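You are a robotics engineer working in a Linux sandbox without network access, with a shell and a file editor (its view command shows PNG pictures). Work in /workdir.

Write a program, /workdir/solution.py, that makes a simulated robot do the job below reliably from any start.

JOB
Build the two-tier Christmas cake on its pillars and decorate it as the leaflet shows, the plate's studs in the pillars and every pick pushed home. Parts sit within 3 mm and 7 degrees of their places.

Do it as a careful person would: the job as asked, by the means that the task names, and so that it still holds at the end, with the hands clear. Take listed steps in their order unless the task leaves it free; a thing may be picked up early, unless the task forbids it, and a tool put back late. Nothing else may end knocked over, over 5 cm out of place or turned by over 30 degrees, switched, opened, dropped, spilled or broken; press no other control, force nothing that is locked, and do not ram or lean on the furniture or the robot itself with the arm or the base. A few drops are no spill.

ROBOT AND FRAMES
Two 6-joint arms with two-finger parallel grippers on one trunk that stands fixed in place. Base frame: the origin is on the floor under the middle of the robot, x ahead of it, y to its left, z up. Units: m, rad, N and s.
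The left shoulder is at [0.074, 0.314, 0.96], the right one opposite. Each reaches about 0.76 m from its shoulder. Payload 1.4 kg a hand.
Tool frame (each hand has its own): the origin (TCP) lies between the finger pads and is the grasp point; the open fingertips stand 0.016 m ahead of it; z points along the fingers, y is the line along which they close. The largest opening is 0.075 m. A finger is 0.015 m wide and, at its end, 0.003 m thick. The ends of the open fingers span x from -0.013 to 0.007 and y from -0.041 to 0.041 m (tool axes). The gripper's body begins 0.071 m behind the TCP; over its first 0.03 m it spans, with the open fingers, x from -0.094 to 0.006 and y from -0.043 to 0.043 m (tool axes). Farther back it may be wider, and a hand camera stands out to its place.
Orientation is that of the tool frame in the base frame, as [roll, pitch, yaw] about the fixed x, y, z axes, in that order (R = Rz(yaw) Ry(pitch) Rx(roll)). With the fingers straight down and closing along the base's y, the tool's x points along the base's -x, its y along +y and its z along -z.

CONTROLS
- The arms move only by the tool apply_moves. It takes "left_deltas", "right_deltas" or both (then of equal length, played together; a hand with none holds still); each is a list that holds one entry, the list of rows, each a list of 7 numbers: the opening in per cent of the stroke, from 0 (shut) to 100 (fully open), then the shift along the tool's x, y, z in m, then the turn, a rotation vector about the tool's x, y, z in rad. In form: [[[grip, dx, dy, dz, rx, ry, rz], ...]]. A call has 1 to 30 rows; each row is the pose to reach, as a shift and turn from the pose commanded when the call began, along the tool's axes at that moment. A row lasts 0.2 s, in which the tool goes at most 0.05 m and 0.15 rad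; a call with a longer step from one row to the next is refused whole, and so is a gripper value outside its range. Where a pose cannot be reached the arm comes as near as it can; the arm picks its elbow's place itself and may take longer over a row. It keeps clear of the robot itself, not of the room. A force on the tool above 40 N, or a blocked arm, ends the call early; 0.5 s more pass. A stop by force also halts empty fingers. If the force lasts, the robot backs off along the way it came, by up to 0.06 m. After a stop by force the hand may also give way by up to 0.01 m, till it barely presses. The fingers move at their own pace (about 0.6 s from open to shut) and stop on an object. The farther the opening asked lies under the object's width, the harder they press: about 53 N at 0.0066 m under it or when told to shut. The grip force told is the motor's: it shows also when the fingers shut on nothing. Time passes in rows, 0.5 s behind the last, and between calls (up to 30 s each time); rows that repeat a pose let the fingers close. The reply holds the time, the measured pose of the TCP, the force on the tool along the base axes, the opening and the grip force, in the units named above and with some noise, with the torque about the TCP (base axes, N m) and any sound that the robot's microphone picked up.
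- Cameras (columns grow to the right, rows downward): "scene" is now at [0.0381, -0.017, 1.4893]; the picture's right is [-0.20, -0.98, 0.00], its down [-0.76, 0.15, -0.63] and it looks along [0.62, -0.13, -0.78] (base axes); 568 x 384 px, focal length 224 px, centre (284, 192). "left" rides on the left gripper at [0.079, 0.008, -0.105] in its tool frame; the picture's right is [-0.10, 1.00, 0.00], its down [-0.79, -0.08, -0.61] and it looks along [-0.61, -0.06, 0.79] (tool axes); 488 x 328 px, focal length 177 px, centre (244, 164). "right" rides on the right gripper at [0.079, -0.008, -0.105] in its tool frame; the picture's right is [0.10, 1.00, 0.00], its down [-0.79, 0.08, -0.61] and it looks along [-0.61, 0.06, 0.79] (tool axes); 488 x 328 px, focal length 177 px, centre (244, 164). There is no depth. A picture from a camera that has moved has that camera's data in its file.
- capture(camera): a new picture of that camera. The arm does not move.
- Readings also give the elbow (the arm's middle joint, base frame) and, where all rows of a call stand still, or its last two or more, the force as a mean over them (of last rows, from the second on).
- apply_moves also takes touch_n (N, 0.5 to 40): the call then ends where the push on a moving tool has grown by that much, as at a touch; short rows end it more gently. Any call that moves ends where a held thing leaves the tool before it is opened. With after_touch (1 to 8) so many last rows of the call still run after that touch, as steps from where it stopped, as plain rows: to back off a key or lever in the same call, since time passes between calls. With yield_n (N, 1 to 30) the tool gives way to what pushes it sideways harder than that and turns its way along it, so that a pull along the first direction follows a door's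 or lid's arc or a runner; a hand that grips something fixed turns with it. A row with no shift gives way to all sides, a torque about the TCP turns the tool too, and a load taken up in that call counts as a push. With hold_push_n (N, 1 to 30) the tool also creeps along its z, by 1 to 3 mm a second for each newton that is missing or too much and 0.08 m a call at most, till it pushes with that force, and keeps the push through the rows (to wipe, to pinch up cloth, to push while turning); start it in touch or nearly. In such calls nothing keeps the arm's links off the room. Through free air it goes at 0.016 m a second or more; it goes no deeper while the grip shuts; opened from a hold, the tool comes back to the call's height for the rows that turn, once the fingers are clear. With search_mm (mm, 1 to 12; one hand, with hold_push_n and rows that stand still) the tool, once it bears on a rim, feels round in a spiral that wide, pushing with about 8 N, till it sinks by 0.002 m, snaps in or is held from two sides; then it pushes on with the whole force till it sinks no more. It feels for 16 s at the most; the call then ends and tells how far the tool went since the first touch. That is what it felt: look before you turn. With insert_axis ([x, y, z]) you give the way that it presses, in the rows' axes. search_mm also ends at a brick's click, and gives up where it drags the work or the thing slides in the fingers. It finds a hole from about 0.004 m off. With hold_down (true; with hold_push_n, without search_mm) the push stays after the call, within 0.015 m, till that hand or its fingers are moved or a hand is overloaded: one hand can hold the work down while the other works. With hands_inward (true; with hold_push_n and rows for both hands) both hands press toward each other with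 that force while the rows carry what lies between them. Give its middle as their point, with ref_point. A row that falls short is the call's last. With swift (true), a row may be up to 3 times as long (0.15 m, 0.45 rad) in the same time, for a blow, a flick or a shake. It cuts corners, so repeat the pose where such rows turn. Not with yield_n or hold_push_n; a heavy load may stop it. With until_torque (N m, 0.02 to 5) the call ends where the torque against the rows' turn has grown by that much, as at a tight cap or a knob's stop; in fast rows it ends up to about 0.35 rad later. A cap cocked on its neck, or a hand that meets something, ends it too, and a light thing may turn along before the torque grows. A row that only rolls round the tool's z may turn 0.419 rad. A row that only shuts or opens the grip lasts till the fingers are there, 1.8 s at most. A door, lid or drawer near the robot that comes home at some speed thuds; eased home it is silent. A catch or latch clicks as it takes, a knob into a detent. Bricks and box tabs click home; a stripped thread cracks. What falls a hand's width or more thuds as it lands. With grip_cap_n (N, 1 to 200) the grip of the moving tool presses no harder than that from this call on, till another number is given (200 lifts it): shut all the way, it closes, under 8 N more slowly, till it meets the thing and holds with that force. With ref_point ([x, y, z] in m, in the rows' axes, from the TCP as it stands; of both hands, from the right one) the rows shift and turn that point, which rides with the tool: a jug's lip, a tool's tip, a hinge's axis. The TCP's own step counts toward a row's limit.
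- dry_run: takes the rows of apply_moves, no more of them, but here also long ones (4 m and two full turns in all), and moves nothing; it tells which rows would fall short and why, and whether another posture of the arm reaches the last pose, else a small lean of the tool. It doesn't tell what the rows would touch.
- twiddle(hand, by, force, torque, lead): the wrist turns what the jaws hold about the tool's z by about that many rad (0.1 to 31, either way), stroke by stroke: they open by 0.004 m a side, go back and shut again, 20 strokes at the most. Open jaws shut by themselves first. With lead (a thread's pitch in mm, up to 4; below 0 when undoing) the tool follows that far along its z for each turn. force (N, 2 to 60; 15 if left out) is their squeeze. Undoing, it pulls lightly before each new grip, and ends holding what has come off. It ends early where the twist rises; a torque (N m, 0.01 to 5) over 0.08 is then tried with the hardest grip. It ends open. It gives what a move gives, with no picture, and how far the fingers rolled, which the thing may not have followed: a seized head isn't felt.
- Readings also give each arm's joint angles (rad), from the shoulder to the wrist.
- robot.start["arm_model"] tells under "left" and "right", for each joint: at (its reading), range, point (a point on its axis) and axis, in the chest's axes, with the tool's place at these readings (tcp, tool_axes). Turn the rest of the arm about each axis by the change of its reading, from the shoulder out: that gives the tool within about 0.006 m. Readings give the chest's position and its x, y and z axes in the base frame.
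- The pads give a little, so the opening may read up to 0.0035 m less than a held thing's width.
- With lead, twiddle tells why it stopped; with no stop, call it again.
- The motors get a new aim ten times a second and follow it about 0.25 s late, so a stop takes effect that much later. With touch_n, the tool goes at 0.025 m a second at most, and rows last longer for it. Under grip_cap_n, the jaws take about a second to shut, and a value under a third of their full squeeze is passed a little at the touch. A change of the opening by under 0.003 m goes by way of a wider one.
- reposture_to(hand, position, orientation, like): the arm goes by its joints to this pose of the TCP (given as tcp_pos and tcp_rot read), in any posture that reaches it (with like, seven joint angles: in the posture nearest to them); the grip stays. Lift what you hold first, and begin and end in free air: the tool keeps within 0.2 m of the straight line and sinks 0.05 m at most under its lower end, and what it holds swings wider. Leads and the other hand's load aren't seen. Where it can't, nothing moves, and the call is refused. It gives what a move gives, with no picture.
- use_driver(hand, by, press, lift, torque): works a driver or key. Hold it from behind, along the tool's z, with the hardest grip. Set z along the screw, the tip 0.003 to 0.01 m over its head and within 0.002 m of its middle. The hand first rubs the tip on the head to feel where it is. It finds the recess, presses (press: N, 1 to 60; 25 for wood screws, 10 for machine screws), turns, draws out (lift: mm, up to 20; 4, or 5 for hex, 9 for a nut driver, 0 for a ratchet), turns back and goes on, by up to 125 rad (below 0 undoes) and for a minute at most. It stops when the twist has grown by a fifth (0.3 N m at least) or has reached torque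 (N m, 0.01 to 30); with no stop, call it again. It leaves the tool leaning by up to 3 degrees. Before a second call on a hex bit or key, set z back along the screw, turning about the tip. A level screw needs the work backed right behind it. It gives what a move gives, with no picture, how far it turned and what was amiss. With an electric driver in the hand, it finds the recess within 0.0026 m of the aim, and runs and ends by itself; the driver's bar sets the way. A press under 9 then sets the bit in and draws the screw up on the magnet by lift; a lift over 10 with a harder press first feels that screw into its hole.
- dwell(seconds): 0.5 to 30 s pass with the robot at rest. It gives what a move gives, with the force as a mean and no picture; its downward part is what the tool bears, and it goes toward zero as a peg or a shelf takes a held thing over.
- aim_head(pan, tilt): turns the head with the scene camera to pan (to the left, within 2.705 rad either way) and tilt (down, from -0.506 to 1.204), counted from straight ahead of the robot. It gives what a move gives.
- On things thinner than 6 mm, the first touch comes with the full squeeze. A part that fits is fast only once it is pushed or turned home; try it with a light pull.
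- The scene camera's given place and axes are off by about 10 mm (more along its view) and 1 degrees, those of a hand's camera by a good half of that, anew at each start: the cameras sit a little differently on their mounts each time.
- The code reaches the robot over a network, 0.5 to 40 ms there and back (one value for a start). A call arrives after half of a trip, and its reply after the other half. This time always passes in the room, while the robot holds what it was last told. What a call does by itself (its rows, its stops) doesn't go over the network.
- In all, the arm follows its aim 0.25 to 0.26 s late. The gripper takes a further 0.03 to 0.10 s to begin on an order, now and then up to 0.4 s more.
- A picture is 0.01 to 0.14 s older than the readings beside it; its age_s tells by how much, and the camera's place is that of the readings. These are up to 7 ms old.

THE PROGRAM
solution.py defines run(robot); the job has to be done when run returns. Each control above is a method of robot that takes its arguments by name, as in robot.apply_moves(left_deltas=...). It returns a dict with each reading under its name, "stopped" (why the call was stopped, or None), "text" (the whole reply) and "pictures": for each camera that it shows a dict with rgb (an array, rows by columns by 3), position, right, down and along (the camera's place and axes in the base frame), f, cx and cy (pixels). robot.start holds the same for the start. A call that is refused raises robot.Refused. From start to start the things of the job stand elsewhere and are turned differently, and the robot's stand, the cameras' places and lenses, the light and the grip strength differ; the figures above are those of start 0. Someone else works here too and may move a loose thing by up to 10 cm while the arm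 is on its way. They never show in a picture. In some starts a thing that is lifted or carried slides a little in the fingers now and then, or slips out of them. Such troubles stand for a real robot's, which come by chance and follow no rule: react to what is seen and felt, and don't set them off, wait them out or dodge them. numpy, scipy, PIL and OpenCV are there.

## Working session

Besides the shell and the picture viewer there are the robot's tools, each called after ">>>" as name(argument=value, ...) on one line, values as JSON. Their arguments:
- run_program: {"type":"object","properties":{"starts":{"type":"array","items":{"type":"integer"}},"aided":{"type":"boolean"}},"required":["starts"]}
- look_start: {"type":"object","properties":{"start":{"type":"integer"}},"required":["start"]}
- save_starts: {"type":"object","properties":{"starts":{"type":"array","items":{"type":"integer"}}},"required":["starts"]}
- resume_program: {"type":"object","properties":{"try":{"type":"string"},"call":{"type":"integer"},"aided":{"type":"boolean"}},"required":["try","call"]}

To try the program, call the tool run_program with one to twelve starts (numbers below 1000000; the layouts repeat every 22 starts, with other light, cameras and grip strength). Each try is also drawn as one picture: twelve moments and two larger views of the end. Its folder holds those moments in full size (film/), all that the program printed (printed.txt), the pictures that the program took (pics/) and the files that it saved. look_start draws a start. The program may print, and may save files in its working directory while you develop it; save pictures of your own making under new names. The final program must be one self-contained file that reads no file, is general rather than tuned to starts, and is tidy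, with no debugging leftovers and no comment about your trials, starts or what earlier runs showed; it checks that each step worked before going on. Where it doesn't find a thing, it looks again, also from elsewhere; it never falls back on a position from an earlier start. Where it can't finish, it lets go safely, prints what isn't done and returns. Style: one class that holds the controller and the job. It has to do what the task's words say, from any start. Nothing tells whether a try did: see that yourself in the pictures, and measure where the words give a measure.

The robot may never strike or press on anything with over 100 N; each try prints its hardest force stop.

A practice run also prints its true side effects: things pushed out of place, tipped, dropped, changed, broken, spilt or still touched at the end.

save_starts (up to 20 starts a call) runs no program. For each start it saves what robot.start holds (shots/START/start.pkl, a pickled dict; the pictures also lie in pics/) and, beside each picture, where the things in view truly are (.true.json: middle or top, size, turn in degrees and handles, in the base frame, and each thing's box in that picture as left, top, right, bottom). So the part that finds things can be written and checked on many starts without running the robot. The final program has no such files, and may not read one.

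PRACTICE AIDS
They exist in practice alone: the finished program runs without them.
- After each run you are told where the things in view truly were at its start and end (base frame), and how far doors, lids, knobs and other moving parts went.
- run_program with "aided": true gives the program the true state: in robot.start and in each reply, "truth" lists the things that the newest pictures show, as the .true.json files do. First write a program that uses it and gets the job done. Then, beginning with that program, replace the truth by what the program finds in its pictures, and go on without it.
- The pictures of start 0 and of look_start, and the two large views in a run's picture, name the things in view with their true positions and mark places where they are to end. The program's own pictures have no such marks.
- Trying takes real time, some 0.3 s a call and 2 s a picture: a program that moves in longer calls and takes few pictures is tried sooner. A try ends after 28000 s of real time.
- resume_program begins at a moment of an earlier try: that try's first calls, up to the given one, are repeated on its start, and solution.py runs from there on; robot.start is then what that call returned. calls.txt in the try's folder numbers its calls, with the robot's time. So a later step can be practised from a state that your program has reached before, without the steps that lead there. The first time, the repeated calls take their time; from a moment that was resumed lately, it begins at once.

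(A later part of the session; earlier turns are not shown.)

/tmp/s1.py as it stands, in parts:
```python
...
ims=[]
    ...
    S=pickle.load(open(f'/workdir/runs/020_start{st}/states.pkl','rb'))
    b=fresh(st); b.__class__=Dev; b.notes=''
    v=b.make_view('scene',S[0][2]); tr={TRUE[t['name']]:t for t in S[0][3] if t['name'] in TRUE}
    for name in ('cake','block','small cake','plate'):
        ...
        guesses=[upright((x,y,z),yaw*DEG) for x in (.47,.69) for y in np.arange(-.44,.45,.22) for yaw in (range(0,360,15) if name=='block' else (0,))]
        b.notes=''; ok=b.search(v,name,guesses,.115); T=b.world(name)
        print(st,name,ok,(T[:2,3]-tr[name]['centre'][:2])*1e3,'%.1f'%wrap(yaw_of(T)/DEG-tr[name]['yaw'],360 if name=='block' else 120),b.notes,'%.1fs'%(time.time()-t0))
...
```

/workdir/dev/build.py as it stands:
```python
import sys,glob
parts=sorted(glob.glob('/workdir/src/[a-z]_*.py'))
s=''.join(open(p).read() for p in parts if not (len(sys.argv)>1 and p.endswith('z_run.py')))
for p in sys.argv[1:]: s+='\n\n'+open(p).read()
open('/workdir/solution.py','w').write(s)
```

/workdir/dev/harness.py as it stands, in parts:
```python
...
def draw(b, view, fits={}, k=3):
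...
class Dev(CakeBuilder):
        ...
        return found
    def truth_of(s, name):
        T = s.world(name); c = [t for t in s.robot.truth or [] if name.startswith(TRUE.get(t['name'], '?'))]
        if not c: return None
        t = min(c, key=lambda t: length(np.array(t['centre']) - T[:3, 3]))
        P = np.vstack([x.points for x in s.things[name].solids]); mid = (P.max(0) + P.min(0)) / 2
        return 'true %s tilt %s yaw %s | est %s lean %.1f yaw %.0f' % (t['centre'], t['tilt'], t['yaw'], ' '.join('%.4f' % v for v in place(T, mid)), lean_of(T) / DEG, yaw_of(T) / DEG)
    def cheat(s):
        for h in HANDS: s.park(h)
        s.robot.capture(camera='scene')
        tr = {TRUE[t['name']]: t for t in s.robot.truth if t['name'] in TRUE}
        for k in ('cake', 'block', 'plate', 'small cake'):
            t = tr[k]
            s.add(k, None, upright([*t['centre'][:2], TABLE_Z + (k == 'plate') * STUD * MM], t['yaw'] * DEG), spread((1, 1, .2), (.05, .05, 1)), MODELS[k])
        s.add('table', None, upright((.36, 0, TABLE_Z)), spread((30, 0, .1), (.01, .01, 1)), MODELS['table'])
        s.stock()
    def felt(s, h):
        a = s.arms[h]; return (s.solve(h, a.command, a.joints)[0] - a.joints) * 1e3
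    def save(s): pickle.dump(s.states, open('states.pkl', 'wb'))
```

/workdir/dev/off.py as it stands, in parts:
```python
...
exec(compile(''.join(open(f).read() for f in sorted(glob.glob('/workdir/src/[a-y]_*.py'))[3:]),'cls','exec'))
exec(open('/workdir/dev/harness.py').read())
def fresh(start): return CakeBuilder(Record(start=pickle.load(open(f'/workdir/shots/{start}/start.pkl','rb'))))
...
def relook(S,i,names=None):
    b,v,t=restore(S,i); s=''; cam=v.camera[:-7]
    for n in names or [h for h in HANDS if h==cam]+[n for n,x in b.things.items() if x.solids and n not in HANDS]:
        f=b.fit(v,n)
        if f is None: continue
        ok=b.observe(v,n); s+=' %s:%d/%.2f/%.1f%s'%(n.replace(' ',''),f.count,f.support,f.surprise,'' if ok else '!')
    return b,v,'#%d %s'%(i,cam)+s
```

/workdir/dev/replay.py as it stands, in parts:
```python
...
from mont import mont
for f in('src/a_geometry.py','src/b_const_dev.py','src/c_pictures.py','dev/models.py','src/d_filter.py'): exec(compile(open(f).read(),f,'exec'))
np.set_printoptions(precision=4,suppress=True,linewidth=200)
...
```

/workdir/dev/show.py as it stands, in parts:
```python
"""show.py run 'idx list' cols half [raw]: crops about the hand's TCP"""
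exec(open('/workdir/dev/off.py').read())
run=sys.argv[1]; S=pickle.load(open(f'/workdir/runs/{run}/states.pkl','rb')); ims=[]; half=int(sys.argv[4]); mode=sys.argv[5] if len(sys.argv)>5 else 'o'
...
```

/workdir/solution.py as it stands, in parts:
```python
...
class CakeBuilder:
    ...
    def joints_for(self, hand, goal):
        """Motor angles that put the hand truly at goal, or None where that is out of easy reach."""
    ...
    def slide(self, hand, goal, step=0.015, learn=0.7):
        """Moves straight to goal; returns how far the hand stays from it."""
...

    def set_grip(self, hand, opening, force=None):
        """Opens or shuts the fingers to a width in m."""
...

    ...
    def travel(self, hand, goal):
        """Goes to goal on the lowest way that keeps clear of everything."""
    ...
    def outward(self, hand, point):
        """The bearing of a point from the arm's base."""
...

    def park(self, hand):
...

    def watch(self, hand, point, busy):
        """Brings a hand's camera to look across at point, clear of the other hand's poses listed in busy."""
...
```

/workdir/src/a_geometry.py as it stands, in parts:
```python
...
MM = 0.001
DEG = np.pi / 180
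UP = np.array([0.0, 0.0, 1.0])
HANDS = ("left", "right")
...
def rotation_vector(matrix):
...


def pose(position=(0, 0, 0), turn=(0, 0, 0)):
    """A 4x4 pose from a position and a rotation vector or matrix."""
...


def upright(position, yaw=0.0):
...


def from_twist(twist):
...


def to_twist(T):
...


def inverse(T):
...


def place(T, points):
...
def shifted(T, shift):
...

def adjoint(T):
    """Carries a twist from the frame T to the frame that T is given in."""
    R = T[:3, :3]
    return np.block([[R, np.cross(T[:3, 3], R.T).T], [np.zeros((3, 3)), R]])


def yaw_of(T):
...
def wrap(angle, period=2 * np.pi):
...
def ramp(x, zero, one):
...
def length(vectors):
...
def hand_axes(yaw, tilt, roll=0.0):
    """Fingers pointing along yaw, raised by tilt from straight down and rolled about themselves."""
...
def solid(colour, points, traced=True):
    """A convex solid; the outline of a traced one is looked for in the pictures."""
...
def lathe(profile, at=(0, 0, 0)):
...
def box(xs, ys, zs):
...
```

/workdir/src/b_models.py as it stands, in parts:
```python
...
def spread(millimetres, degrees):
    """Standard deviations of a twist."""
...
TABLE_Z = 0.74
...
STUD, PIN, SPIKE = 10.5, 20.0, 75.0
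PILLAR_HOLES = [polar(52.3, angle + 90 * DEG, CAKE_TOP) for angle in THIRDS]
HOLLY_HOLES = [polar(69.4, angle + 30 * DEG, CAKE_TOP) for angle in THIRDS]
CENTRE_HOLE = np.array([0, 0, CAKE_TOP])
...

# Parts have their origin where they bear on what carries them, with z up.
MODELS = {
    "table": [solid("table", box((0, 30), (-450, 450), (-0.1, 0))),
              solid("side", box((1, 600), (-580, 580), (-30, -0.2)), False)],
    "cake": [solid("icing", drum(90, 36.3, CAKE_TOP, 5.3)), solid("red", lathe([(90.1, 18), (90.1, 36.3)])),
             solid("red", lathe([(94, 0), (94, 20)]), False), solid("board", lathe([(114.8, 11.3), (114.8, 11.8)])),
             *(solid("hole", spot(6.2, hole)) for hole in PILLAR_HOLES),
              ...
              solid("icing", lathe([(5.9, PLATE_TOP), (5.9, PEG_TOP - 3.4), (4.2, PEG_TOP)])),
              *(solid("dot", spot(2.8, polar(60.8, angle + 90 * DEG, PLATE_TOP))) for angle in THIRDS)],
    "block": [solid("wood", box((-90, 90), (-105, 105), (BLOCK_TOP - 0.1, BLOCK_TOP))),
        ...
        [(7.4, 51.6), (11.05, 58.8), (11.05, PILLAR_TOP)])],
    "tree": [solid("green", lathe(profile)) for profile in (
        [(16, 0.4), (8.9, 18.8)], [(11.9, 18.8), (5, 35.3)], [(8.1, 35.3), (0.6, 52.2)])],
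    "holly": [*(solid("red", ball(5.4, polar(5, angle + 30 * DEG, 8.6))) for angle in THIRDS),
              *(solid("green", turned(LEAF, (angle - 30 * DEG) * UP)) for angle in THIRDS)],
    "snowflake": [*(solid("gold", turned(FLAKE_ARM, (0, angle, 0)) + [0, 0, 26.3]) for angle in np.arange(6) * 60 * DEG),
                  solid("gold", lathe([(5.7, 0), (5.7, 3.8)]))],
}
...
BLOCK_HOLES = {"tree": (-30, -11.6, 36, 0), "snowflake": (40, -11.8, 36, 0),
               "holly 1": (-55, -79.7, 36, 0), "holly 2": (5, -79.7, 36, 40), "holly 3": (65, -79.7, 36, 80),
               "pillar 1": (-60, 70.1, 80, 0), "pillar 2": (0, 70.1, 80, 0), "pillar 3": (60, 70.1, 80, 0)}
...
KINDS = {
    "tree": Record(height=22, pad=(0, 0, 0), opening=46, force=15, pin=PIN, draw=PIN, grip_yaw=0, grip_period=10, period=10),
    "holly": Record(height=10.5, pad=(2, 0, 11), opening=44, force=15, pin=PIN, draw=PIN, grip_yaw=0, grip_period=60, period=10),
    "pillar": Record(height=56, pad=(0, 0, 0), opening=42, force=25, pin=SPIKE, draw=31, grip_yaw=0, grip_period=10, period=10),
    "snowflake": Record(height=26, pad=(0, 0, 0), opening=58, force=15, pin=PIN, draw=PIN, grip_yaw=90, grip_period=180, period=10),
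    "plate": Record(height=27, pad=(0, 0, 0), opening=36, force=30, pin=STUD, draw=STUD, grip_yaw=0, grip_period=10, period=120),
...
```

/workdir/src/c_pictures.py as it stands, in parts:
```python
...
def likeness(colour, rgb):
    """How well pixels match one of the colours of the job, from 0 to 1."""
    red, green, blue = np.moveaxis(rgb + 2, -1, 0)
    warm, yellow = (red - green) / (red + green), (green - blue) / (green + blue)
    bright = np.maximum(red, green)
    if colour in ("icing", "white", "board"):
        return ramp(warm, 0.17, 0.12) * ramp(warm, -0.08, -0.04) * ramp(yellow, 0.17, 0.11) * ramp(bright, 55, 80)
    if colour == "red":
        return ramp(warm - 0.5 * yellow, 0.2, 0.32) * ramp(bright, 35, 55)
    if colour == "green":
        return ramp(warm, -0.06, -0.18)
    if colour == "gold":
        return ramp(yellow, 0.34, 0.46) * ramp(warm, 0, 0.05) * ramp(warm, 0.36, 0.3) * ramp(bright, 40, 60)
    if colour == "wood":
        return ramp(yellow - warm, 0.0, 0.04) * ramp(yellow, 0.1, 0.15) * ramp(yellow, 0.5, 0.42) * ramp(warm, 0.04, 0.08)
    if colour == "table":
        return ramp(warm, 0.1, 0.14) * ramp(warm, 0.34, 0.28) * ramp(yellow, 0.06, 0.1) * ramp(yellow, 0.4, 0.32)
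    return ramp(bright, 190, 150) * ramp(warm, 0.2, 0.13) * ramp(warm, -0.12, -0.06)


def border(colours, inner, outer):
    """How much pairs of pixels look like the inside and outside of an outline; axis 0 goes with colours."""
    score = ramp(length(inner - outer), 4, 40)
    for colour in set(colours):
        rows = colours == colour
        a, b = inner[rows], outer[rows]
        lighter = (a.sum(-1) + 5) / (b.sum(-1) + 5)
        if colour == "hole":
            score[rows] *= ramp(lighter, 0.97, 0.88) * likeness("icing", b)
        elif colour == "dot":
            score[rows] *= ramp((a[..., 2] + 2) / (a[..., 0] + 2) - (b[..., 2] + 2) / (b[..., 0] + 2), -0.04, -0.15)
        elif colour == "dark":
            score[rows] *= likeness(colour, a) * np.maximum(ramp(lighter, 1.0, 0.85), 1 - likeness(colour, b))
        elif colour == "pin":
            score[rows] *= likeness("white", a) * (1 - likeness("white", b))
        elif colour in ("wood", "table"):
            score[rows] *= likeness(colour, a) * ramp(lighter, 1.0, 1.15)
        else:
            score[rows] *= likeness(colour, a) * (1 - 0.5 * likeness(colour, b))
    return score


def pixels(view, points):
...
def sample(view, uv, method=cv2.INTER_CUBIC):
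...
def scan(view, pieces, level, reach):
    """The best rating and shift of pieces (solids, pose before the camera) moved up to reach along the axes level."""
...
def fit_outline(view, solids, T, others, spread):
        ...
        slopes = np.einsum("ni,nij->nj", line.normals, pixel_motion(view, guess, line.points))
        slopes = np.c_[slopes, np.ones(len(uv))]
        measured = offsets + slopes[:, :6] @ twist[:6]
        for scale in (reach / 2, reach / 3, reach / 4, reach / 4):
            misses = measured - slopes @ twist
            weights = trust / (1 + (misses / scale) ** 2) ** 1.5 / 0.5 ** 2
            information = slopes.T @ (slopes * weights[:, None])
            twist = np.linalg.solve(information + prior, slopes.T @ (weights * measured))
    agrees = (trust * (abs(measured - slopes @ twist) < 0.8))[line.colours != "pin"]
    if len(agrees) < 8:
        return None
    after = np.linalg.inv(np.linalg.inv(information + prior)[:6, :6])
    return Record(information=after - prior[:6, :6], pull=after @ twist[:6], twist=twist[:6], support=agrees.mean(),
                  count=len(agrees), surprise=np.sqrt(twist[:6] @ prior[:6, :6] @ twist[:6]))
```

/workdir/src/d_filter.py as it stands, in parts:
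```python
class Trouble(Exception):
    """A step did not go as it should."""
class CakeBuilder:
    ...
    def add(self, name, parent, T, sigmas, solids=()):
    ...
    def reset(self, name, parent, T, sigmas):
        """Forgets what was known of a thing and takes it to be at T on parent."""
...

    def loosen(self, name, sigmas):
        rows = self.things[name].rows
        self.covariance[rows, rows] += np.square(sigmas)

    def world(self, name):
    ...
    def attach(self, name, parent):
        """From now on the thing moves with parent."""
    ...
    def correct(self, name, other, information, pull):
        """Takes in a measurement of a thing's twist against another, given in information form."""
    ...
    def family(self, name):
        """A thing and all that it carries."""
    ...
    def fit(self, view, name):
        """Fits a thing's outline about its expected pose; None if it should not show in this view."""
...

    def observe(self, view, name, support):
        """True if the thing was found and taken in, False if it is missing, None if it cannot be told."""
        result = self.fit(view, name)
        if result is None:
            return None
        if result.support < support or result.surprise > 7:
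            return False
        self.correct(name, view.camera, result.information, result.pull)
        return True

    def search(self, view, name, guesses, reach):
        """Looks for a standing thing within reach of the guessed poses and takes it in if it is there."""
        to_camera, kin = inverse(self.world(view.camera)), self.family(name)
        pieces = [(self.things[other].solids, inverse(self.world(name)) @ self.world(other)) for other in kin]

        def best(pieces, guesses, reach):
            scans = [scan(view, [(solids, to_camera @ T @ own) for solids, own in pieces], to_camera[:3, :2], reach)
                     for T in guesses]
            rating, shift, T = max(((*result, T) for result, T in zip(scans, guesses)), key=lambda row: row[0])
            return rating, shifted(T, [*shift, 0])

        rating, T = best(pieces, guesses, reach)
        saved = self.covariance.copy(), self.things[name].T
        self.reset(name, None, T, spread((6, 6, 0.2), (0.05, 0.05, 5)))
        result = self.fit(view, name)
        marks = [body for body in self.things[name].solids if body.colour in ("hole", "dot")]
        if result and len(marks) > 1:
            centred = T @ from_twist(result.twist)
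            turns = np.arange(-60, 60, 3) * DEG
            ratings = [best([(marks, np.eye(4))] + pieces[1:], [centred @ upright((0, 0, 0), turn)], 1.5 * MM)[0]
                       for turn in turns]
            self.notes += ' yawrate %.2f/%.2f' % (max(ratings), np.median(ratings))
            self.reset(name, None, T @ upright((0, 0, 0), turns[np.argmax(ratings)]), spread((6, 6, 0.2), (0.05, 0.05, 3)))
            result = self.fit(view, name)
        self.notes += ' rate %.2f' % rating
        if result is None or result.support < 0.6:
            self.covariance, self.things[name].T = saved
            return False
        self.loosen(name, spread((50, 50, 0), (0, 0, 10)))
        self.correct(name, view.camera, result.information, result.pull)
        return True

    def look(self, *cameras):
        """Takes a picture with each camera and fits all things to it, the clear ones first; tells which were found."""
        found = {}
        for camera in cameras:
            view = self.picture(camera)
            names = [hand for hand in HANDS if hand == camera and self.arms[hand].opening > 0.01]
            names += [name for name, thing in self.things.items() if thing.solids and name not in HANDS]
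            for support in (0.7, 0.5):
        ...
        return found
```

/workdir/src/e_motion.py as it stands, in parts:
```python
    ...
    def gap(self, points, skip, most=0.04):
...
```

```bash
cd /workdir && python3 - <<'EOF'
p='src/d_filter.py'; s=open(p).read()
s=s.replace('''            centred = T @ from_twist(result.twist)
            turns = np.arange(-60, 60, 3) * DEG
            ratings = [best([(marks, np.eye(4))] + pieces[1:], [centred @ upright((0, 0, 0), turn)], 1.5 * MM)[0]
                       for turn in turns]
            self.notes += ' yawrate %.2f/%.2f' % (max(ratings), np.median(ratings))
            self.reset(name, None, T @ upright((0, 0, 0), turns[np.argmax(ratings)]), spread((6, 6, 0.2), (0.05, 0.05, 3)))
''','''            turns = [T @ from_twist(result.twist) @ pose(turn=turn * DEG * UP) for turn in range(-60, 60, 3)]
            rating, turn = best([(marks, np.eye(4))] + pieces[1:], turns, 1.5 * MM)
            self.reset(name, None, upright(T[:3, 3], yaw_of(turn)), spread((6, 6, 0.2), (0.05, 0.05, 3)))
''')
open(p,'w').write(s)
EOF
sed -i "s/b=fresh(st); b.__class__=Dev; b.notes=''/b=fresh(st); b.__class__=Dev; b.notes=''; b.arms=pickle.loads(S[0][0])[2]/; s/tr={TRUE\[t\['name'\]\]:t for t in S\[0\]\[3\] if/tr={TRUE[t['name']]:t for t in S[0][3]+truths(st) if/" /tmp/s1.py; python3 /tmp/s1.py
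```

```text
0 cake True [-4.3 -8.0] -1.0  cake:135/0.95/3.9 cake:135/0.95/1.9 rate 0.89 0.2s
0 block True [-4.5 -9.6] -1.6  block:70/0.86/1.3 rate 0.45 6.5s
0 small cake True [-10.7 -9.1] -33.2  smallcake:36/1.00/0.7 rate 0.85 0.0s
0 plate True [-13.5 -6.3] -0.8  plate:67/0.68/1.2 plate:68/0.69/1.2 rate 0.08 0.1s
1 cake True [-2.9 8.1] 0.2  cake:140/0.74/1.2 cake:140/0.98/1.3 rate 0.89 0.2s
1 block True [-9.3 3.5] 0.1  block:71/0.85/1.1 rate 0.57 6.5s
1 small cake True [-6.3 7.1] -25.5  smallcake:35/0.84/0.2 rate 0.86 0.0s
1 plate True [-5.9 7.8] -53.4  plate:70/0.68/1.3 plate:70/0.68/1.3 rate 0.04 0.1s
2 cake True [2.1 -6.1] -0.6  cake:146/0.75/0.8 cake:145/0.98/0.9 rate 0.94 0.2s
2 block True [3.4 -5.2] -1.0  block:73/0.88/1.7 rate 0.48 7.5s
2 small cake True [-5.4 -6.0] -46.7  smallcake:38/0.97/0.4 rate 0.92 0.1s
2 plate False [1534.0 339.0] -26.0  plate:21/0.10/0.4 plate:29/0.14/0.9 rate 0.40 0.1s
3 cake True [7.8 11.8] 0.3  cake:135/0.97/2.7 cake:136/0.98/1.0 rate 0.99 0.2s
3 block True [2.8 12.5] 0.1  block:68/0.84/1.1 rate 0.46 5.7s
3 small cake True [3.3 14.4] 7.4  smallcake:33/0.82/1.6 rate 0.82 0.0s
3 plate True [3.5 13.6] 1.4  plate:65/0.68/1.1 plate:65/0.67/1.1 rate 0.12 0.1s
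4 cake True [2.4 -7.5] 0.2  cake:133/0.69/2.3 cake:135/0.88/2.4 rate 0.69 0.2s
4 block True [-7.3 -12.0] -0.1  block:64/0.86/0.9 rate 0.39 5.6s
4 small cake True [1.1 -7.3] -17.5  smallcake:33/0.82/0.7 rate 0.80 0.1s
4 plate False [1459.0 447.0] -18.0  plate:19/0.05/0.7 plate:21/0.26/1.2 rate 0.36 0.1s
6 cake True [-13.7 9.3] 1.1  cake:138/0.74/1.2 cake:136/0.99/1.6 rate 0.85 0.2sTraceback (most recent call last):
  File "/tmp/s1.py", line 13, in <module>
    print(st,name,ok,(T[:2,3]-tr[name]['centre'][:2])*1e3,'%.1f'%wrap(yaw_of(T)/DEG-tr[name]['yaw'],360 if name=='block' else 120),b.notes,'%.1fs'%(time.time()-t0))
                              ~~^^^^^^
KeyError: 'block'
```

```bash
cd /workdir && python3 - <<'EOF'
p='src/d_filter.py'; s=open(p).read()
old=s[s.index('    def search(self'):s.index('    def look(self')]
new='''    def search(self, view, name, guesses, reach):
        """Looks for a standing thing within reach of the guessed poses and takes it in if it is there."""
        thing, to_camera, kin = self.things[name], inverse(self.world(view.camera)), self.family(name)
        carried = [(self.things[other].solids, inverse(self.world(name)) @ self.world(other)) for other in kin[1:]]
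        marks = [body for body in thing.solids if body.colour in ("hole", "dot")]
        saved = self.covariance.copy(), thing.T

        def ranked(solids, guesses, reach):
            rows = []
            for T in guesses:
                pieces = [(bodies, to_camera @ T @ own) for bodies, own in [(solids, np.eye(4)), *carried]]
                rating, shift = scan(view, pieces, to_camera[:3, :2], reach)
                rows.append((rating, shifted(T, [*shift, 0])))
            return [T for _, T in sorted(rows, key=lambda row: -row[0])]

        def tried(T):
            self.reset(name, None, T, spread((6, 6, 0.2), (0.05, 0.05, 5)))
            return self.fit(view, name) or Record(support=0)

        free = [T for T in ranked(thing.solids, guesses, reach) if self.gap(T[None, :3, 3] + 0.01 * UP, kin) > 0.03]
        T = max(free[:4], key=lambda T: tried(T).support, default=None)
        result = Record(support=0) if T is None else tried(T)
        if result.support and len(marks) > 1:
            turns = [T @ from_twist(result.twist) @ pose(turn=turn * DEG * UP) for turn in range(-60, 60, 3)]
            result = tried(upright(T[:3, 3], yaw_of(ranked(marks, turns, 1.5 * MM)[0])))
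        if result.support < 0.6:
            self.covariance, thing.T = saved
            return False
        self.loosen(name, spread((50, 50, 0), (0, 0, 10)))
        self.correct(name, view.camera, result.information, result.pull)
        return True

'''
s=s.replace(old,new); open(p,'w').write(s)
EOF
sed -i "s/T=b.world(name)$/T=b.world(name); tr.setdefault(name,dict(centre=T[:3,3],yaw=0))/" /tmp/s1.py; python3 /tmp/s1.py
```

```text
0 cake True [-4.3 -8.0] -1.0  cake:135/0.95/3.9 cake:135/0.94/3.7 cake:120/0.42/2.3 cake:117/0.25/3.1 cake:135/0.95/3.9 cake:135/0.95/1.9 0.4s
0 block True [-4.1 -9.3] -1.6  block:70/0.87/1.3 block:69/0.87/2.1 block:57/0.49/1.9 block:73/0.86/4.7 block:70/0.87/1.3 6.1s
0 small cake True [-10.5 -8.8] -33.2  smallcake:36/1.00/0.7 smallcake:41/0.40/1.2 smallcake:36/1.00/0.4 smallcake:31/0.52/1.7 smallcake:36/1.00/0.7 0.2s
0 plate True [-12.5 -6.2] -1.0  plate:67/0.68/1.2 plate:68/0.68/0.7 plate:55/0.35/1.6 plate:54/0.25/1.2 plate:68/0.68/0.7 plate:68/0.69/0.7 0.3s
1 cake True [-3.0 8.1] 0.3  cake:140/0.74/1.2 cake:121/0.22/1.7 cake:119/0.24/1.5 cake:167/0.13/0.9 cake:140/0.74/1.2 cake:140/0.98/1.3 0.4s
1 block True [-9.4 3.5] 0.1  block:71/0.85/1.1 block:57/0.46/1.0 block:73/0.82/3.9 block:68/0.80/4.7 block:71/0.85/1.1 6.2s
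1 small cake True [-6.3 7.1] -25.5  smallcake:35/0.84/0.2 smallcake:42/0.44/1.4 smallcake:31/0.48/2.4 smallcake:18/0.11/0.1 smallcake:35/0.84/0.2 0.1s
1 plate True [-5.9 7.8] -53.6  plate:70/0.68/1.3 plate:55/0.27/2.3 plate:35/0.11/1.5 plate:20/0.10/2.7 plate:70/0.68/1.3 plate:70/0.68/1.3 0.3s
2 cake True [0.7 -13.0] -0.8  cake:146/0.75/0.8 cake:146/0.75/3.2 cake:147/0.75/4.1 cake:136/0.14/1.0 cake:147/0.75/4.1 cake:146/0.96/4.3 0.4s
2 block True [2.4 -11.1] -1.2  block:73/0.88/1.9 block:74/0.86/1.8 block:57/0.41/2.4 block:75/0.85/2.4 block:73/0.88/1.9 6.4s
2 small cake True [-7.6 -11.6] -46.8  smallcake:38/0.97/0.5 smallcake:46/0.41/0.6 smallcake:46/0.41/1.2 smallcake:38/0.95/3.3 smallcake:38/0.97/0.5 0.2s
2 plate True [-6.8 -5.5] 0.6  plate:74/0.71/1.1 plate:74/0.71/1.0 plate:20/0.08/2.0 plate:36/0.01/1.6 plate:74/0.71/1.1 plate:74/0.74/1.0 0.3s
3 cake True [9.3 13.3] 0.4  cake:135/0.97/2.7 cake:135/0.98/3.1 cake:117/0.29/2.6 cake:136/0.97/5.6 cake:135/0.98/3.1 cake:136/0.98/1.7 0.4s
3 block True [4.5 14.0] 0.2  block:67/0.85/1.1 block:53/0.46/1.4 block:64/0.81/2.5 block:66/0.21/0.6 block:67/0.85/1.1 5.2s
3 small cake True [5.6 14.9] 7.6  smallcake:40/0.48/1.3 smallcake:33/0.82/0.6 smallcake:30/0.33/1.7 smallcake:21/0.05/1.8 smallcake:33/0.82/0.6 0.1s
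3 plate True [6.2 14.3] 0.8  plate:65/0.68/1.4 plate:14/0.29/2.3 plate:65/0.68/3.0 plate:74/0.14/1.7 plate:65/0.68/1.4 plate:65/0.68/1.4 0.3s
4 cake True [6.4 -6.5] -0.1  cake:133/0.69/2.3 cake:135/0.70/2.9 cake:115/0.22/2.1 cake:135/0.69/3.3 cake:135/0.70/2.9 cake:135/0.88/3.1 0.4s
4 block True [-4.0 -11.2] 0.0  block:63/0.87/1.0 block:61/0.87/2.6 block:50/0.45/3.0 block:51/0.46/0.6 block:63/0.87/1.0 5.1s
4 small cake True [4.3 -6.7] -17.5  smallcake:33/0.82/0.9 smallcake:38/0.50/1.2 smallcake:31/0.58/2.4 smallcake:29/0.42/1.5 smallcake:33/0.82/0.9 0.1s
4 plate True [5.3 -5.2] -49.2  plate:64/0.65/1.1 plate:52/0.22/2.4 plate:64/0.65/2.2 plate:27/0.08/3.1 plate:64/0.65/1.1 plate:64/0.64/1.1 0.3s
6 cake True [-13.6 9.3] 1.1  cake:138/0.74/1.2 cake:138/0.74/0.7 cake:120/0.25/0.7 cake:137/0.74/4.0 cake:138/0.74/1.2 cake:136/1.00/1.5 0.4s
6 block True [0.0 0.0] -98.6  block:70/0.89/1.5 block:69/0.87/1.9 block:60/0.42/0.6 block:59/0.42/2.3 block:70/0.89/1.5 5.7s
6 small cake True [-16.6 11.5] -48.0  smallcake:38/0.84/0.2 smallcake:42/0.45/0.7 smallcake:42/0.42/1.2 smallcake:32/0.47/1.4 smallcake:38/0.84/0.2 0.2s
6 plate True [-12.8 10.5] -0.2  plate:70/0.70/2.2 plate:20/0.40/3.2 plate:35/0.09/2.7 plate:78/0.10/1.3 plate:70/0.70/2.2 plate:70/0.71/1.9 0.3s
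8 cake True [-5.4 -0.6] -0.3  cake:148/0.75/1.5 cake:148/0.75/2.2 cake:129/0.19/1.3 cake:149/0.75/2.4 cake:149/0.75/2.4 cake:150/0.96/2.7 0.4s
8 block True [0.0 0.0] -97.3  block:75/0.88/2.1 block:73/0.86/2.0 block:59/0.42/2.9 block:77/0.87/2.9 block:75/0.88/2.1 6.1s
8 small cake True [-11.6 1.0] -45.6  smallcake:40/0.88/0.4 smallcake:45/0.53/1.2 smallcake:45/0.50/1.5 smallcake:40/0.88/1.8 smallcake:40/0.88/0.4 0.2s
8 plate True [-9.8 -0.1] 0.2  plate:74/0.83/2.7 plate:59/0.17/1.5 plate:26/0.19/0.6 plate:37/0.07/3.4 plate:74/0.83/2.7 plate:74/0.84/0.9 0.2s
13 cake True [-8.9 1.7] -0.2  cake:137/0.94/1.7 cake:137/0.93/3.4 cake:156/0.13/0.5 cake:124/0.28/4.0 cake:137/0.94/1.7 cake:137/0.95/0.8 0.4s
13 block True [-21.0 -0.0] -0.1  block:75/0.90/1.6 block:61/0.39/0.6 block:71/0.90/3.8 block:58/0.40/3.9 block:71/0.90/3.8 5.9s
13 small cake True [-17.4 2.3] -22.8  smallcake:36/0.89/0.3 smallcake:42/0.48/1.2 smallcake:42/0.51/1.9 smallcake:33/0.39/1.8 smallcake:36/0.89/0.3 0.2s
13 plate True [-14.7 2.4] -0.8  plate:72/0.69/1.0 plate:27/0.07/1.5 plate:21/0.19/1.7 plate:72/0.69/3.9 plate:72/0.69/1.0 plate:72/0.72/1.0 0.3s
14 cake True [-14.7 -2.9] -1.3  cake:162/0.76/2.2 cake:138/0.23/1.5 cake:135/0.27/1.5 cake:138/0.28/2.8 cake:162/0.76/2.2 cake:161/0.99/2.3 0.4s
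14 block True [-15.0 -1.1] -1.1  block:79/0.82/0.7 block:75/0.77/2.6 block:71/0.38/0.4 block:83/0.71/0.7 block:79/0.82/0.7 6.8s
14 small cake True [-20.7 -1.4] 2.1  smallcake:48/0.98/0.2 smallcake:48/0.44/0.6 smallcake:40/0.60/0.8 smallcake:38/0.44/1.9 smallcake:48/0.98/0.2 0.2s
14 plate True [-25.2 -1.9] -1.2  plate:78/0.78/3.1 plate:65/0.32/1.6 plate:31/0.23/1.8 plate:64/0.28/2.5 plate:78/0.78/3.1 plate:78/0.79/1.2 0.3s
17 cake True [4.9 20.0] 0.5  cake:128/0.69/2.0 cake:126/0.70/1.5 cake:129/0.69/3.7 cake:137/0.18/0.8 cake:126/0.70/1.5 cake:127/0.86/1.7 0.4s
17 block True [0.0 0.0] -92.3  block:62/0.92/1.1 block:64/0.89/2.1 block:59/0.90/2.8 block:62/0.90/4.0 block:62/0.92/1.1 5.1s
17 small cake True [0.1 22.1] -38.7  smallcake:33/0.89/0.5 smallcake:37/0.52/0.5 smallcake:29/0.38/1.4 smallcake:29/0.33/2.0 smallcake:33/0.89/0.5 0.1s
17 plate True [4.2 21.3] -1.4  plate:63/0.69/1.5 plate:45/0.29/1.2 plate:63/0.69/2.4 plate:22/0.36/2.4 plate:63/0.69/2.4 plate:62/0.70/2.3 0.2s
19 cake True [-6.7 -4.2] -0.3  cake:155/0.96/3.5 cake:155/0.96/4.1 cake:134/0.33/0.9 cake:130/0.19/2.8 cake:155/0.96/3.5 cake:155/0.96/0.8 0.4s
19 block True [-9.5 -2.0] -0.6  block:78/0.90/1.3 block:67/0.43/1.0 block:85/0.81/1.4 block:75/0.87/3.4 block:78/0.90/1.3 6.5s
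19 small cake True [-17.3 -2.8] 59.9  smallcake:40/0.88/0.7 smallcake:47/0.42/0.8 smallcake:37/0.49/1.1 smallcake:19/0.22/0.9 smallcake:40/0.88/0.7 0.1s
19 plate True [-16.5 0.2] -2.0  plate:74/0.71/1.2 plate:62/0.34/1.1 plate:62/0.31/2.4 plate:34/0.13/0.9 plate:74/0.71/1.2 plate:74/0.71/1.2 0.3s
```

```bash
cd /workdir && python3 - <<'EOF'
p='src/d_filter.py'; s=open(p).read()
s=s.replace('''            return [T for _, T in sorted(rows, key=lambda row: -row[0])]
''','''            return sorted(rows, key=lambda row: -row[0])
''')
s=s.replace('''        free = [T for T in ranked(thing.solids, guesses, reach) if self.gap(T[None, :3, 3] + 0.01 * UP, kin) > 0.03]
        T = max(free[:4], key=lambda T: tried(T).support, default=None)
        result = Record(support=0) if T is None else tried(T)
''','''        free = [row for row in ranked(thing.solids, guesses, reach) if self.gap(place(row[1], [0.01 * UP]), kin) > 0.03]
        if not free:
            return False
        T = max(free[:4], key=lambda row: row[0] + tried(row[1]).support)[1]
        result = tried(T)
''')
s=s.replace("yaw_of(ranked(marks, turns, 1.5 * MM)[0])","yaw_of(ranked(marks, turns, 1.5 * MM)[0][1])")
s=s.replace('''    def loosen(self, name, sigmas):
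        rows = self.things[name].rows
        self.covariance[rows, rows] += np.square(sigmas)
''','''    def loosen(self, name, sigmas, frame=None):
        """Grows less sure of a thing's pose; sigmas go by its own axes or by those of another frame."""
        rows = self.things[name].rows
        root = np.diag(sigmas) if frame is None else adjoint(inverse(self.world(name)) @ frame) * sigmas
        self.covariance[np.ix_(rows, rows)] += root @ root.T
''')
open(p,'w').write(s)

p='src/c_pictures.py'; s=open(p).read()
s=s.replace('[line.colours != "pin"]','[~np.isin(line.colours, ("pin", "dot"))]')
open(p,'w').write(s)

p='src/b_models.py'; s=open(p).read()
s=s.replace('''    "table": [solid("table", box((0, 30), (-450, 450), (-0.1, 0))),
              solid("side", box((1, 600), (-580, 580), (-30, -0.2)), False)],
''','''    "table": [solid("side", box((250, 1000), (-800, 800), (-30, -0.2)), False),
              solid("side", box((-200, 190), (-500, 500), (0, 190)), False)],
''')
s=s.replace('''              *(solid("dot", spot''','''              *(solid("pin", lathe([(3.5, -STUD), (5, 2 - STUD), (5, 0)], hole * [1, 1, 0])) for hole in PILLAR_HOLES),
              *(solid("dot", spot''')
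s=s.replace('''    "tree": [solid("green", lathe(profile)) for profile in (
        [(16, 0.4), (8.9, 18.8)], [(11.9, 18.8), (5, 35.3)], [(8.1, 35.3), (0.6, 52.2)])],
    "holly": [*(''','''    "tree": [PICK_PIN, *(solid("green", lathe(profile)) for profile in (
        [(16, 0.4), (8.9, 18.8)], [(11.9, 18.8), (5, 35.3)], [(8.1, 35.3), (0.6, 52.2)]))],
    "holly": [PICK_PIN, *(''')
s=s.replace('''solid("gold", lathe([(5.7, 0), (5.7, 3.8)]))],''','''solid("gold", lathe([(5.7, 0), (5.7, 3.8)])), PICK_PIN],''')
s=s.replace('''
# Parts have their origin''','''PICK_PIN = solid("pin", lathe([(0.6, -PIN), (2, 4 - PIN), (2, 0)]))

# Parts have their origin''')
s=s.replace("grip_yaw=0, grip_period=60","grip_yaw=0, grip_period=90")
open(p,'w').write(s)

p='src/c_pictures.py'; s=open(p).read()
s=s.replace('''    if colour == "table":
        return ramp(warm, 0.1, 0.14) * ramp(warm, 0.34, 0.28) * ramp(yellow, 0.06, 0.1) * ramp(yellow, 0.4, 0.32)
''','').replace('''elif colour in ("wood", "table"):''','''elif colour == "wood":''')
open(p,'w').write(s)
EOF
cat > src/f_survey.py <<'EOF'

    # ------------------------------------------------------------ finding things

    def furnish(self):
        """Enters the things of the job, as yet far off the table."""
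        self.add("table", None, pose(TABLE_Z * UP), np.zeros(6), MODELS["table"])
        for count, name in enumerate(STANDING):
            self.add(name, None, pose((2 + count, 0, TABLE_Z + STANDING[name] * MM)), np.zeros(6), MODELS[name])
        for name, (x, y, z, yaw) in BLOCK_HOLES.items():
            self.add(name, "block", upright(np.array([x, y, z]) * MM, yaw * DEG), spread((0.7, 0.7, 0.3), (1, 1, 2)),
                     MODELS[kind_of(name)])

    def locate(self, view, name):
        """Finds a standing thing where it was, else near there, else anywhere on the table."""
        T = self.world(name)
        if self.observe(view, name, 0.75):
            return True
        turns = np.arange(-180, 180, 15) * DEG if name == "block" else np.zeros(1)
        near = [T @ pose(turn=turn * UP) for turn in turns if abs(turn) < 65 * DEG]
        anywhere = [upright((x, y, T[2, 3]), turn) for x in (0.47, 0.69) for y in np.arange(-0.44, 0.45, 0.22) for turn in turns]
        return self.search(view, name, near, 0.115) or self.search(view, name, anywhere, 0.115)

    def survey(self):
        """With the arms out of the way, finds all that stands on the table; the head turns for what is missing."""
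        for hand in HANDS:
            self.park(hand)
        missing = [name for name in STANDING if self.things[name].parent is None]
        for pan, tilt in ((0, 0.9), (0.35, 1.0), (-0.35, 1.0), (0, 0.7)):
            self.take_reading(self.robot.aim_head(pan=pan, tilt=tilt))
            view = self.picture("scene")
            missing = [name for name in missing if not self.locate(view, name)]
            if not missing:
                return self.measure_edge(view)
        raise Trouble(f"the {missing[0]} cannot be found")

    def measure_edge(self, view):
        """Finds the table's near edge on the right, where the picture grows lighter from the floor to the top."""
        xs = np.arange(0.2, 0.46, 0.004)
        grid = np.array([[(x, y, TABLE_Z) for x in xs] for y in np.linspace(-0.35, -0.05, 21)])
        light = np.median(sample(view, pixels(view, place(inverse(self.world(view.camera)), grid)))[..., 0], axis=0)
        self.table_edge = xs[gaussian_filter1d(light, 1.5, order=1).argmax()]

    def see(self, names, *cameras):
        """Looks, and insists on finding the named things."""
        found = self.look(*cameras)
        for name in names:
            if not found.get(name):
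                raise Trouble(f"the {name} is not seen where it should be")
EOF
cat >> src/b_models.py <<'EOF'
STANDING = {"cake": 0, "block": 0, "small cake": 0, "plate": STUD}  # heights of their origins over the table


def kind_of(name):
    return name.rstrip(" 123")
EOF
cat > src/g_job.py <<'EOF'

    # ------------------------------------------------------------ the job

    def plan(self, name, target):
        """The best hand, grasp (in the part's frame) and final pose for taking a part to target."""
        kind, source = KINDS[kind_of(name)], self.world(name)
        options = []
        for hand, tilt, turn in product(HANDS, np.arange(15, 71, 5) * DEG, np.arange(0, 360, kind.grip_period) * DEG):
            axes = hand_axes(turn + kind.grip_yaw * DEG, tilt)
            grasp = pose(kind.height * MM * UP - axes @ np.array(kind.pad) * MM, axes)
            askew = abs(wrap(yaw_of(source) + turn + kind.grip_yaw * DEG - self.outward(hand, source[:3, 3])))
            for spin in np.arange(0, 360, kind.period) * DEG if askew < 65 * DEG else ():
                final = target @ upright((0, 0, 0), spin)
                across = abs(wrap(yaw_of(final) + turn + kind.grip_yaw * DEG - self.outward(hand, target[:3, 3])))
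                if across < 65 * DEG:
                    options.append(Record(hand=hand, grasp=grasp, final=final, tilt=tilt, askew=askew, across=across,
                                          cost=tilt + 0.7 * (askew ** 2 + across ** 2)))
        best, known = None, {}

        def room(hand, T, rise):
            key = hand, T.round(4).tobytes()
            if key not in known:
                reached = all(self.joints_for(hand, shifted(T, z * UP)) is not None for z in (0, rise))
                known[key] = min(self.room(hand, backed(T, back), kind.opening * MM, (name, *HANDS))
                                 for back in (0, 0.02, 0.04)) if reached else -1
            return known[key]

        for option in sorted(options, key=lambda option: option.cost):
            if best and option.cost > best.cost:
                break
            least = room(option.hand, source @ option.grasp, (kind.draw + 20) * MM)
            if least > MM:
                least = min(least, room(option.hand, option.final @ option.grasp, (kind.pin + 25) * MM))
                option.cost += 60 * max(0.012 - least, 0)
                option.least = least
                if least > MM and (best is None or option.cost < best.cost):
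                    best = option
        if best is None:
            raise Trouble(f"no hand can take the {name} to its place")
        return best

    def close_in(self, hand, goal, stages, look, near_enough):
        """Steps through goal(stage) for each stage, looking on the way; begins anew if that ends too far off."""
        for _ in range(5):
            for stage in stages[1:]:
                look()
                lag = self.slide(hand, goal(stage))
                print('     stage', stage, 'lag', lag * 1e3)
            look()
            if near_enough():
                return
            self.slide(hand, goal(stages[0]))
        raise Trouble(f"the {hand} hand does not come to rest where it should")

    def pick(self, name, plan):
        hand, kind = plan.hand, KINDS[kind_of(name)]

        def goal(back):
            return backed(self.world(name) @ plan.grasp, back)

        def miss():
            T = inverse(goal(0)) @ self.world(hand)
            print('   at grasp', to_twist(T) * [1e3, 1e3, 1e3, 57, 57, 57])
            return length(T[:3, 3])

        self.set_grip(hand, kind.opening * MM)
        self.travel(hand, goal(0.07))
        self.see([name], hand)
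        self.slide(hand, goal(0.035))
        self.close_in(hand, goal, (0.035, 0.015, 0), lambda: self.see([name], hand), lambda: miss() < 2.5 * MM)
        self.set_grip(hand, 0, kind.force)
        print('   opening', self.arms[hand].opening, self.reading[hand + '_finger_force'])
        self.loosen(name, spread(0.7, (1.5, 1.5, 5)))
        self.attach(name, hand)
        self.arms[hand].load = name
        self.look(hand)
        print('   lift lag', self.slide(hand, shifted(self.world(hand), (kind.draw + 20) * MM * UP), 0.006) * 1e3, self.arms[hand].opening)
        self.slacken(hand, 1)
        self.look(hand)
        print('   in hand', to_twist(plan.grasp @ self.things[name].T) * [1e3, 1e3, 1e3, 57, 57, 57], self.truth_of(name))

    def slacken(self, hand, amount):
        """Allows for the load having slid or swung between the pads."""
        self.loosen(self.arms[hand].load, amount * spread((1, 0.2, 1), (0.7, 2.5, 0.7)), self.world(hand))

    def insert(self, name, plan, carrier):
        hand, kind = plan.hand, KINDS[kind_of(name)]
        arm, other = self.arms[hand], HANDS[hand == "left"]
        seat = inverse(self.world(carrier)) @ plan.final

        def goal(height):
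            return self.world(carrier) @ seat @ pose(height * MM * UP) @ inverse(self.things[name].T)

        def tip():
            T = inverse(self.world(carrier) @ seat) @ self.world(name)
            print('   tip', place(T, -kind.pin * MM * UP) * 1e3, 'seat', T[:3, 3] * 1e3, 'lean', rotation_vector(T) / DEG, self.reading[hand + '_force'], self.truth_of(name))
            return place(T, -kind.pin * MM * UP)

        def look():
            self.slacken(hand, 0.3)
            self.see([name, carrier], hand, other)

        self.watch(other, place(plan.final, 0.02 * UP), [goal(0), goal(kind.pin + 25)])
        self.look(other)
        self.travel(hand, goal(kind.pin + 25))
        self.slacken(hand, 1)
        self.close_in(hand, goal, kind.pin + np.array([25, 14, 7, 2]), look, lambda: length(tip()[:2]) < 1.5 * MM)
        for height in (kind.pin - 7, *np.arange(kind.pin - 25, 10, -25), 2):
            print('   lag', self.slide(hand, goal(height), 0.005, 0.3) * 1e3)
            look()
            tip()
        self.push_home(hand, name, goal, look, tip)
        self.attach(name, carrier)
        arm.load = None
        self.set_grip(hand, kind.opening * MM)
        self.slide(hand, backed(self.world(hand), 0.04))
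        self.loosen(name, spread(0.7, 1.5))
        self.look(hand, other)
        tip()

    def push_home(self, hand, name, goal, look, tip):
        arm = self.arms[hand]
        arm.push = -6 * UP
        print('   push lag', self.slide(hand, goal(-1), 0.005, 0) * 1e3)
        look()
        tip()
        arm.push = np.zeros(3)
        self.slide(hand, self.world(hand), 0.005, 0)
EOF
python3 - <<'EOF'
p='/workdir/src/a_geometry.py'; s=open(p).read()
s=s.replace('''def adjoint(T):''','''def backed(T, distance):
    """A hand's pose drawn back along its fingers and upward."""
    return shifted(T, 0.6 * distance * (UP - T[:3, 2]))


def adjoint(T):''')
open(p,'w').write(s)
p='/workdir/dev/harness.py'; s=open(p).read()
old=s[s.index('    def observe(s'):s.index('    def truth_of')]
new='''    def observe(s, view, name, support):
        r = super().observe(view, name, support)
        if r is False: s.notes += '!'
        return r
    def picture(s, c):
        s.flush()
        state = pickle.dumps(({n: (t.parent, t.T, t.rows) for n, t in s.things.items()}, s.covariance, s.arms))
        s.pending = super().picture(c)
        s.states.append((state, c, s.robot.log[-1][2]['pictures'][c], s.robot.truth)); s.at = s.robot.calls
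        return s.pending
    def take_reading(s, reply):
        s.flush(); super().take_reading(reply)
    def flush(s):
        if getattr(s, 'pending', None) is None: return
        if s.verbose: print('  #%d c%d %s%s' % (s.shots, s.at, s.pending.camera[:-7], s.notes))
        cv2.imwrite('o%03d.jpg' % s.shots, draw(s, s.pending), [1, 70]); s.shots += 1; s.pending = None; s.notes = ''
    def look(s, *cameras):
        r = super().look(*cameras); s.flush(); return r
'''
s=s.replace(old,new)
s=s[:s.index('    def cheat')]+s[s.index('    def felt'):]
open(p,'w').write(s)
p='/workdir/dev/off.py'; s=open(p).read()
s=s.replace("ok=b.observe(v,n)","ok=b.observe(v,n,.5)")
open(p,'w').write(s)
EOF
cat > /tmp/t3.py <<'EOF'
class T3(Dev):
    def push_home(s, hand, name, goal, look, tip):
        arm = s.arms[hand]
        def z():
            s.robot.capture(camera='right' if hand == 'left' else 'left'); return s.truth_of(name)
        for f in (3, 6, 10, 16):
            arm.push = -f * UP
            print('   PUSH', f, s.slide(hand, goal(-1), 0.005, 0) * 1e3, s.reading[hand + '_force'], z())
            arm.push = np.zeros(3); s.slide(hand, goal(0), 0.005, 0)
            print('     rest', s.reading[hand + '_force'], z())
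            print('     PULL', s.slide(hand, goal(8), 0.005, 0) * 1e3, s.reading[hand + '_force'], z())
            look()
        super().push_home(hand, name, goal, look, tip)
def run(robot):
    b = T3(robot)
    try:
        b.furnish(); b.survey(); print('edge', b.table_edge)
        b.look('left', 'right')
        for name, hole in (('tree', CENTRE_HOLE), ('holly 1', HOLLY_HOLES[2]), ('pillar 3', PILLAR_HOLES[0])):
            t0 = time.time(); plan = b.plan(name, b.world('cake') @ pose(hole * MM))
            print(name, plan.hand, plan.tilt / DEG, plan.least, time.time() - t0)
            b.pick(name, plan); b.insert(name, plan, 'cake')
    finally:
        b.flush(); b.save()
EOF
python3 dev/build.py dev/harness.py /tmp/t3.py && python3 -c "import ast;ast.parse(open('solution.py').read())"
```

```text
(no output)
```

>>> run_program(starts=[5], aided=true)

```text
start 5: the program crashed; ended at 39 s after 10 calls; force stops 0; side effects: none; picture: runs/021_start5/film.png
truly, at the start (base frame, m): large fruit cake middle [0.564, -0.054, 0.783], turned -108.0 degrees; cake pillar middle [0.577, 0.324, 0.817], turned -85.0 degrees; holly pick middle [0.431, 0.306, 0.773], turned -85.0 degrees; cake pillar middle [0.582, 0.264, 0.817], turned -85.0 degrees; holly pick middle [0.435, 0.248, 0.773], turned -45.0 degrees; cake pillar middle [0.587, 0.204, 0.817], turned -85.0 degrees; holly pick middle [0.438, 0.189, 0.773], turned -5.0 degrees; sugar fir tree middle [0.498, 0.287, 0.792], turned -85.0 degrees; separator plate middle [0.463, -0.41, 0.763], turned -98.0 degrees; small fruit cake middle [0.627, -0.3, 0.77], turned -74.0 degrees; snowflake topper middle [0.504, 0.217, 0.789], turned -85.0 degrees; pillar block middle [0.512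, 0.258, 0.758], turned -85.0 degrees
truly, at the end (base frame, m): large fruit cake middle [0.564, -0.054, 0.783], turned -108.0 degrees; cake pillar middle [0.577, 0.324, 0.817], turned -85.0 degrees; holly pick middle [0.431, 0.306, 0.773], turned -85.0 degrees; cake pillar middle [0.582, 0.264, 0.817], turned -85.0 degrees; holly pick middle [0.435, 0.248, 0.773], turned -45.0 degrees; cake pillar middle [0.587, 0.204, 0.817], turned -85.0 degrees; holly pick middle [0.438, 0.189, 0.773], turned -5.0 degrees; sugar fir tree middle [0.498, 0.287, 0.792], turned -85.0 degrees; separator plate middle [0.463, -0.41, 0.763], turned -98.0 degrees; small fruit cake middle [0.627, -0.3, 0.77], turned -74.0 degrees; snowflake topper middle [0.504, 0.217, 0.789], turned -85.0 degrees; pillar block middle [0.512, 0.258, 0.758], turned -85.0 degrees
  #0 c4 scene cake:89/0.00/0.8! cake:88/0.00/0.1 cake:88/0.00/0.1 cake:89/0.00/0.1
  #1 c6 scene
  #2 c8 scene
  #3 c10 scene cake:77/0.00/0.1! cake:82/0.00/0.3 cake:82/0.00/0.3 cake:78/0.00/0.5 block:13/0.00/0.0! block:10/0.00/0.0 block:10/0.00/0.0 block:10/0.00/0.0 block:10/0.00/0.0 block:10/0.00/0.0 plate:10/0.00/0.0! plate:10/0.01/0.3 plate:10/0.01/0.3 plate:10/0.01/0.3
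Traceback (most recent call last):
  File "solution.py", line 1175, in run
    b.furnish(); b.survey(); print('edge', b.table_edge)
                 ~~~~~~~~^^
  File "solution.py", line 940, in survey
    raise Trouble(f"the {missing[0]} cannot be found")
<run_path>.Trouble: the cake cannot be found
```

```bash
cd /workdir && python3 - <<'EOF'
p='src/d_filter.py'; s=open(p).read()
s=s.replace('''        free = [row for row in ranked(thing.solids, guesses, reach) if self.gap(place(row[1], [0.01 * UP]), kin) > 0.03]
''','''        free = [row for row in ranked(thing.solids, guesses, reach)
                if self.gap(place(row[1], [0.01 * UP]), (*kin, "table")) > 0.03]
''')
open(p,'w').write(s)
EOF
python3 dev/build.py dev/harness.py /tmp/t3.py
```

```text
(no output)
```

>>> run_program(starts=[5], aided=true)

```text
start 5: the program crashed; ended at 26 s after 9 calls; force stops 0; side effects: none; picture: runs/022_start5/film.png
truly, at the start (base frame, m): large fruit cake middle [0.564, -0.054, 0.783], turned -108.0 degrees; cake pillar middle [0.577, 0.324, 0.817], turned -85.0 degrees; holly pick middle [0.431, 0.306, 0.773], turned -85.0 degrees; cake pillar middle [0.582, 0.264, 0.817], turned -85.0 degrees; holly pick middle [0.435, 0.248, 0.773], turned -45.0 degrees; cake pillar middle [0.587, 0.204, 0.817], turned -85.0 degrees; holly pick middle [0.438, 0.189, 0.773], turned -5.0 degrees; sugar fir tree middle [0.498, 0.287, 0.792], turned -85.0 degrees; separator plate middle [0.463, -0.41, 0.763], turned -98.0 degrees; small fruit cake middle [0.627, -0.3, 0.77], turned -74.0 degrees; snowflake topper middle [0.504, 0.217, 0.789], turned -85.0 degrees; pillar block middle [0.512, 0.258, 0.758], turned -85.0 degrees
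truly, at the end (base frame, m): large fruit cake middle [0.564, -0.054, 0.783], turned -108.0 degrees; cake pillar middle [0.577, 0.324, 0.817], turned -85.0 degrees; holly pick middle [0.431, 0.306, 0.773], turned -85.0 degrees; cake pillar middle [0.582, 0.264, 0.817], turned -85.0 degrees; holly pick middle [0.435, 0.248, 0.773], turned -45.0 degrees; cake pillar middle [0.587, 0.204, 0.817], turned -85.0 degrees; holly pick middle [0.438, 0.189, 0.773], turned -5.0 degrees; sugar fir tree middle [0.498, 0.287, 0.792], turned -85.0 degrees; separator plate middle [0.463, -0.41, 0.763], turned -98.0 degrees; small fruit cake middle [0.627, -0.3, 0.77], turned -74.0 degrees; snowflake topper middle [0.504, 0.217, 0.789], turned -85.0 degrees; pillar block middle [0.512, 0.258, 0.758], turned -85.0 degrees
edge 0.34400000000000014
  #0 c4 scene cake:89/0.00/0.3! cake:89/0.00/0.3 cake:89/0.00/0.3 cake:90/0.00/0.2 cake:167/1.00/2.5 cake:166/1.00/2.8 cake:141/0.24/1.0 cake:167/1.00/4.5 cake:167/1.00/2.5 cake:167/1.00/0.9 block:89/0.84/2.2 block:78/0.46/0.5 block:93/0.78/4.0 block:85/0.21/0.7 block:89/0.84/2.2 smallcake:45/1.00/0.4 smallcake:53/0.39/0.9 smallcake:37/0.54/1.7 smallcake:41/0.32/0.4 smallcake:45/1.00/0.4 plate:66/0.93/0.7 plate:48/0.29/1.3 plate:11/0.09/2.6 plate:38/0.00/1.5 plate:66/0.93/0.7 plate:66/0.92/0.7
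  #1 c5 left left:116/0.88/2.1 block:50/0.88/0.9 tree:40/0.15/1.6! pillar1:62/0.73/6.3 pillar2:43/0.74/2.0 tree:37/0.30/1.2!
  #2 c6 right right:139/0.99/2.1 smallcake:86/1.00/2.3 plate:93/0.92/1.5
tree left 35.0 0.004853974676124945 2.2839157581329346
  #3 c9 left left:113/0.97/1.0 cake:180/0.52/5.0! block:133/0.40/3.7! tree:52/0.47/2.2! snowflake:48/0.67/3.0! holly1:75/0.69/5.9! holly2:72/0.61/4.9! holly3:67/0.62/4.1! pillar1:48/0.68/3.1! pillar2:65/0.69/3.6! pillar3:28/0.82/1.8 cake:201/0.51/4.6 block:150/0.45/4.1! tree:52/0.27/4.1! snowflake:57/0.19/1.7! holly1:50/0.10/1.7! holly2:79/0.04/1.5! holly3:70/0.04/1.1! pillar1:48/0.29/1.4! pillar2:67/0.62/4.0
Traceback (most recent call last):
  File "solution.py", line 1181, in run
    b.pick(name, plan); b.insert(name, plan, 'cake')
    ~~~~~~^^^^^^^^^^^^
  File "solution.py", line 1023, in pick
    self.see([name], hand)
    ~~~~~~~~^^^^^^^^^^^^^^
  File "solution.py", line 955, in see
    raise Trouble(f"the {name} is not seen where it should be")
<run_path>.Trouble: the tree is not seen where it should be
```

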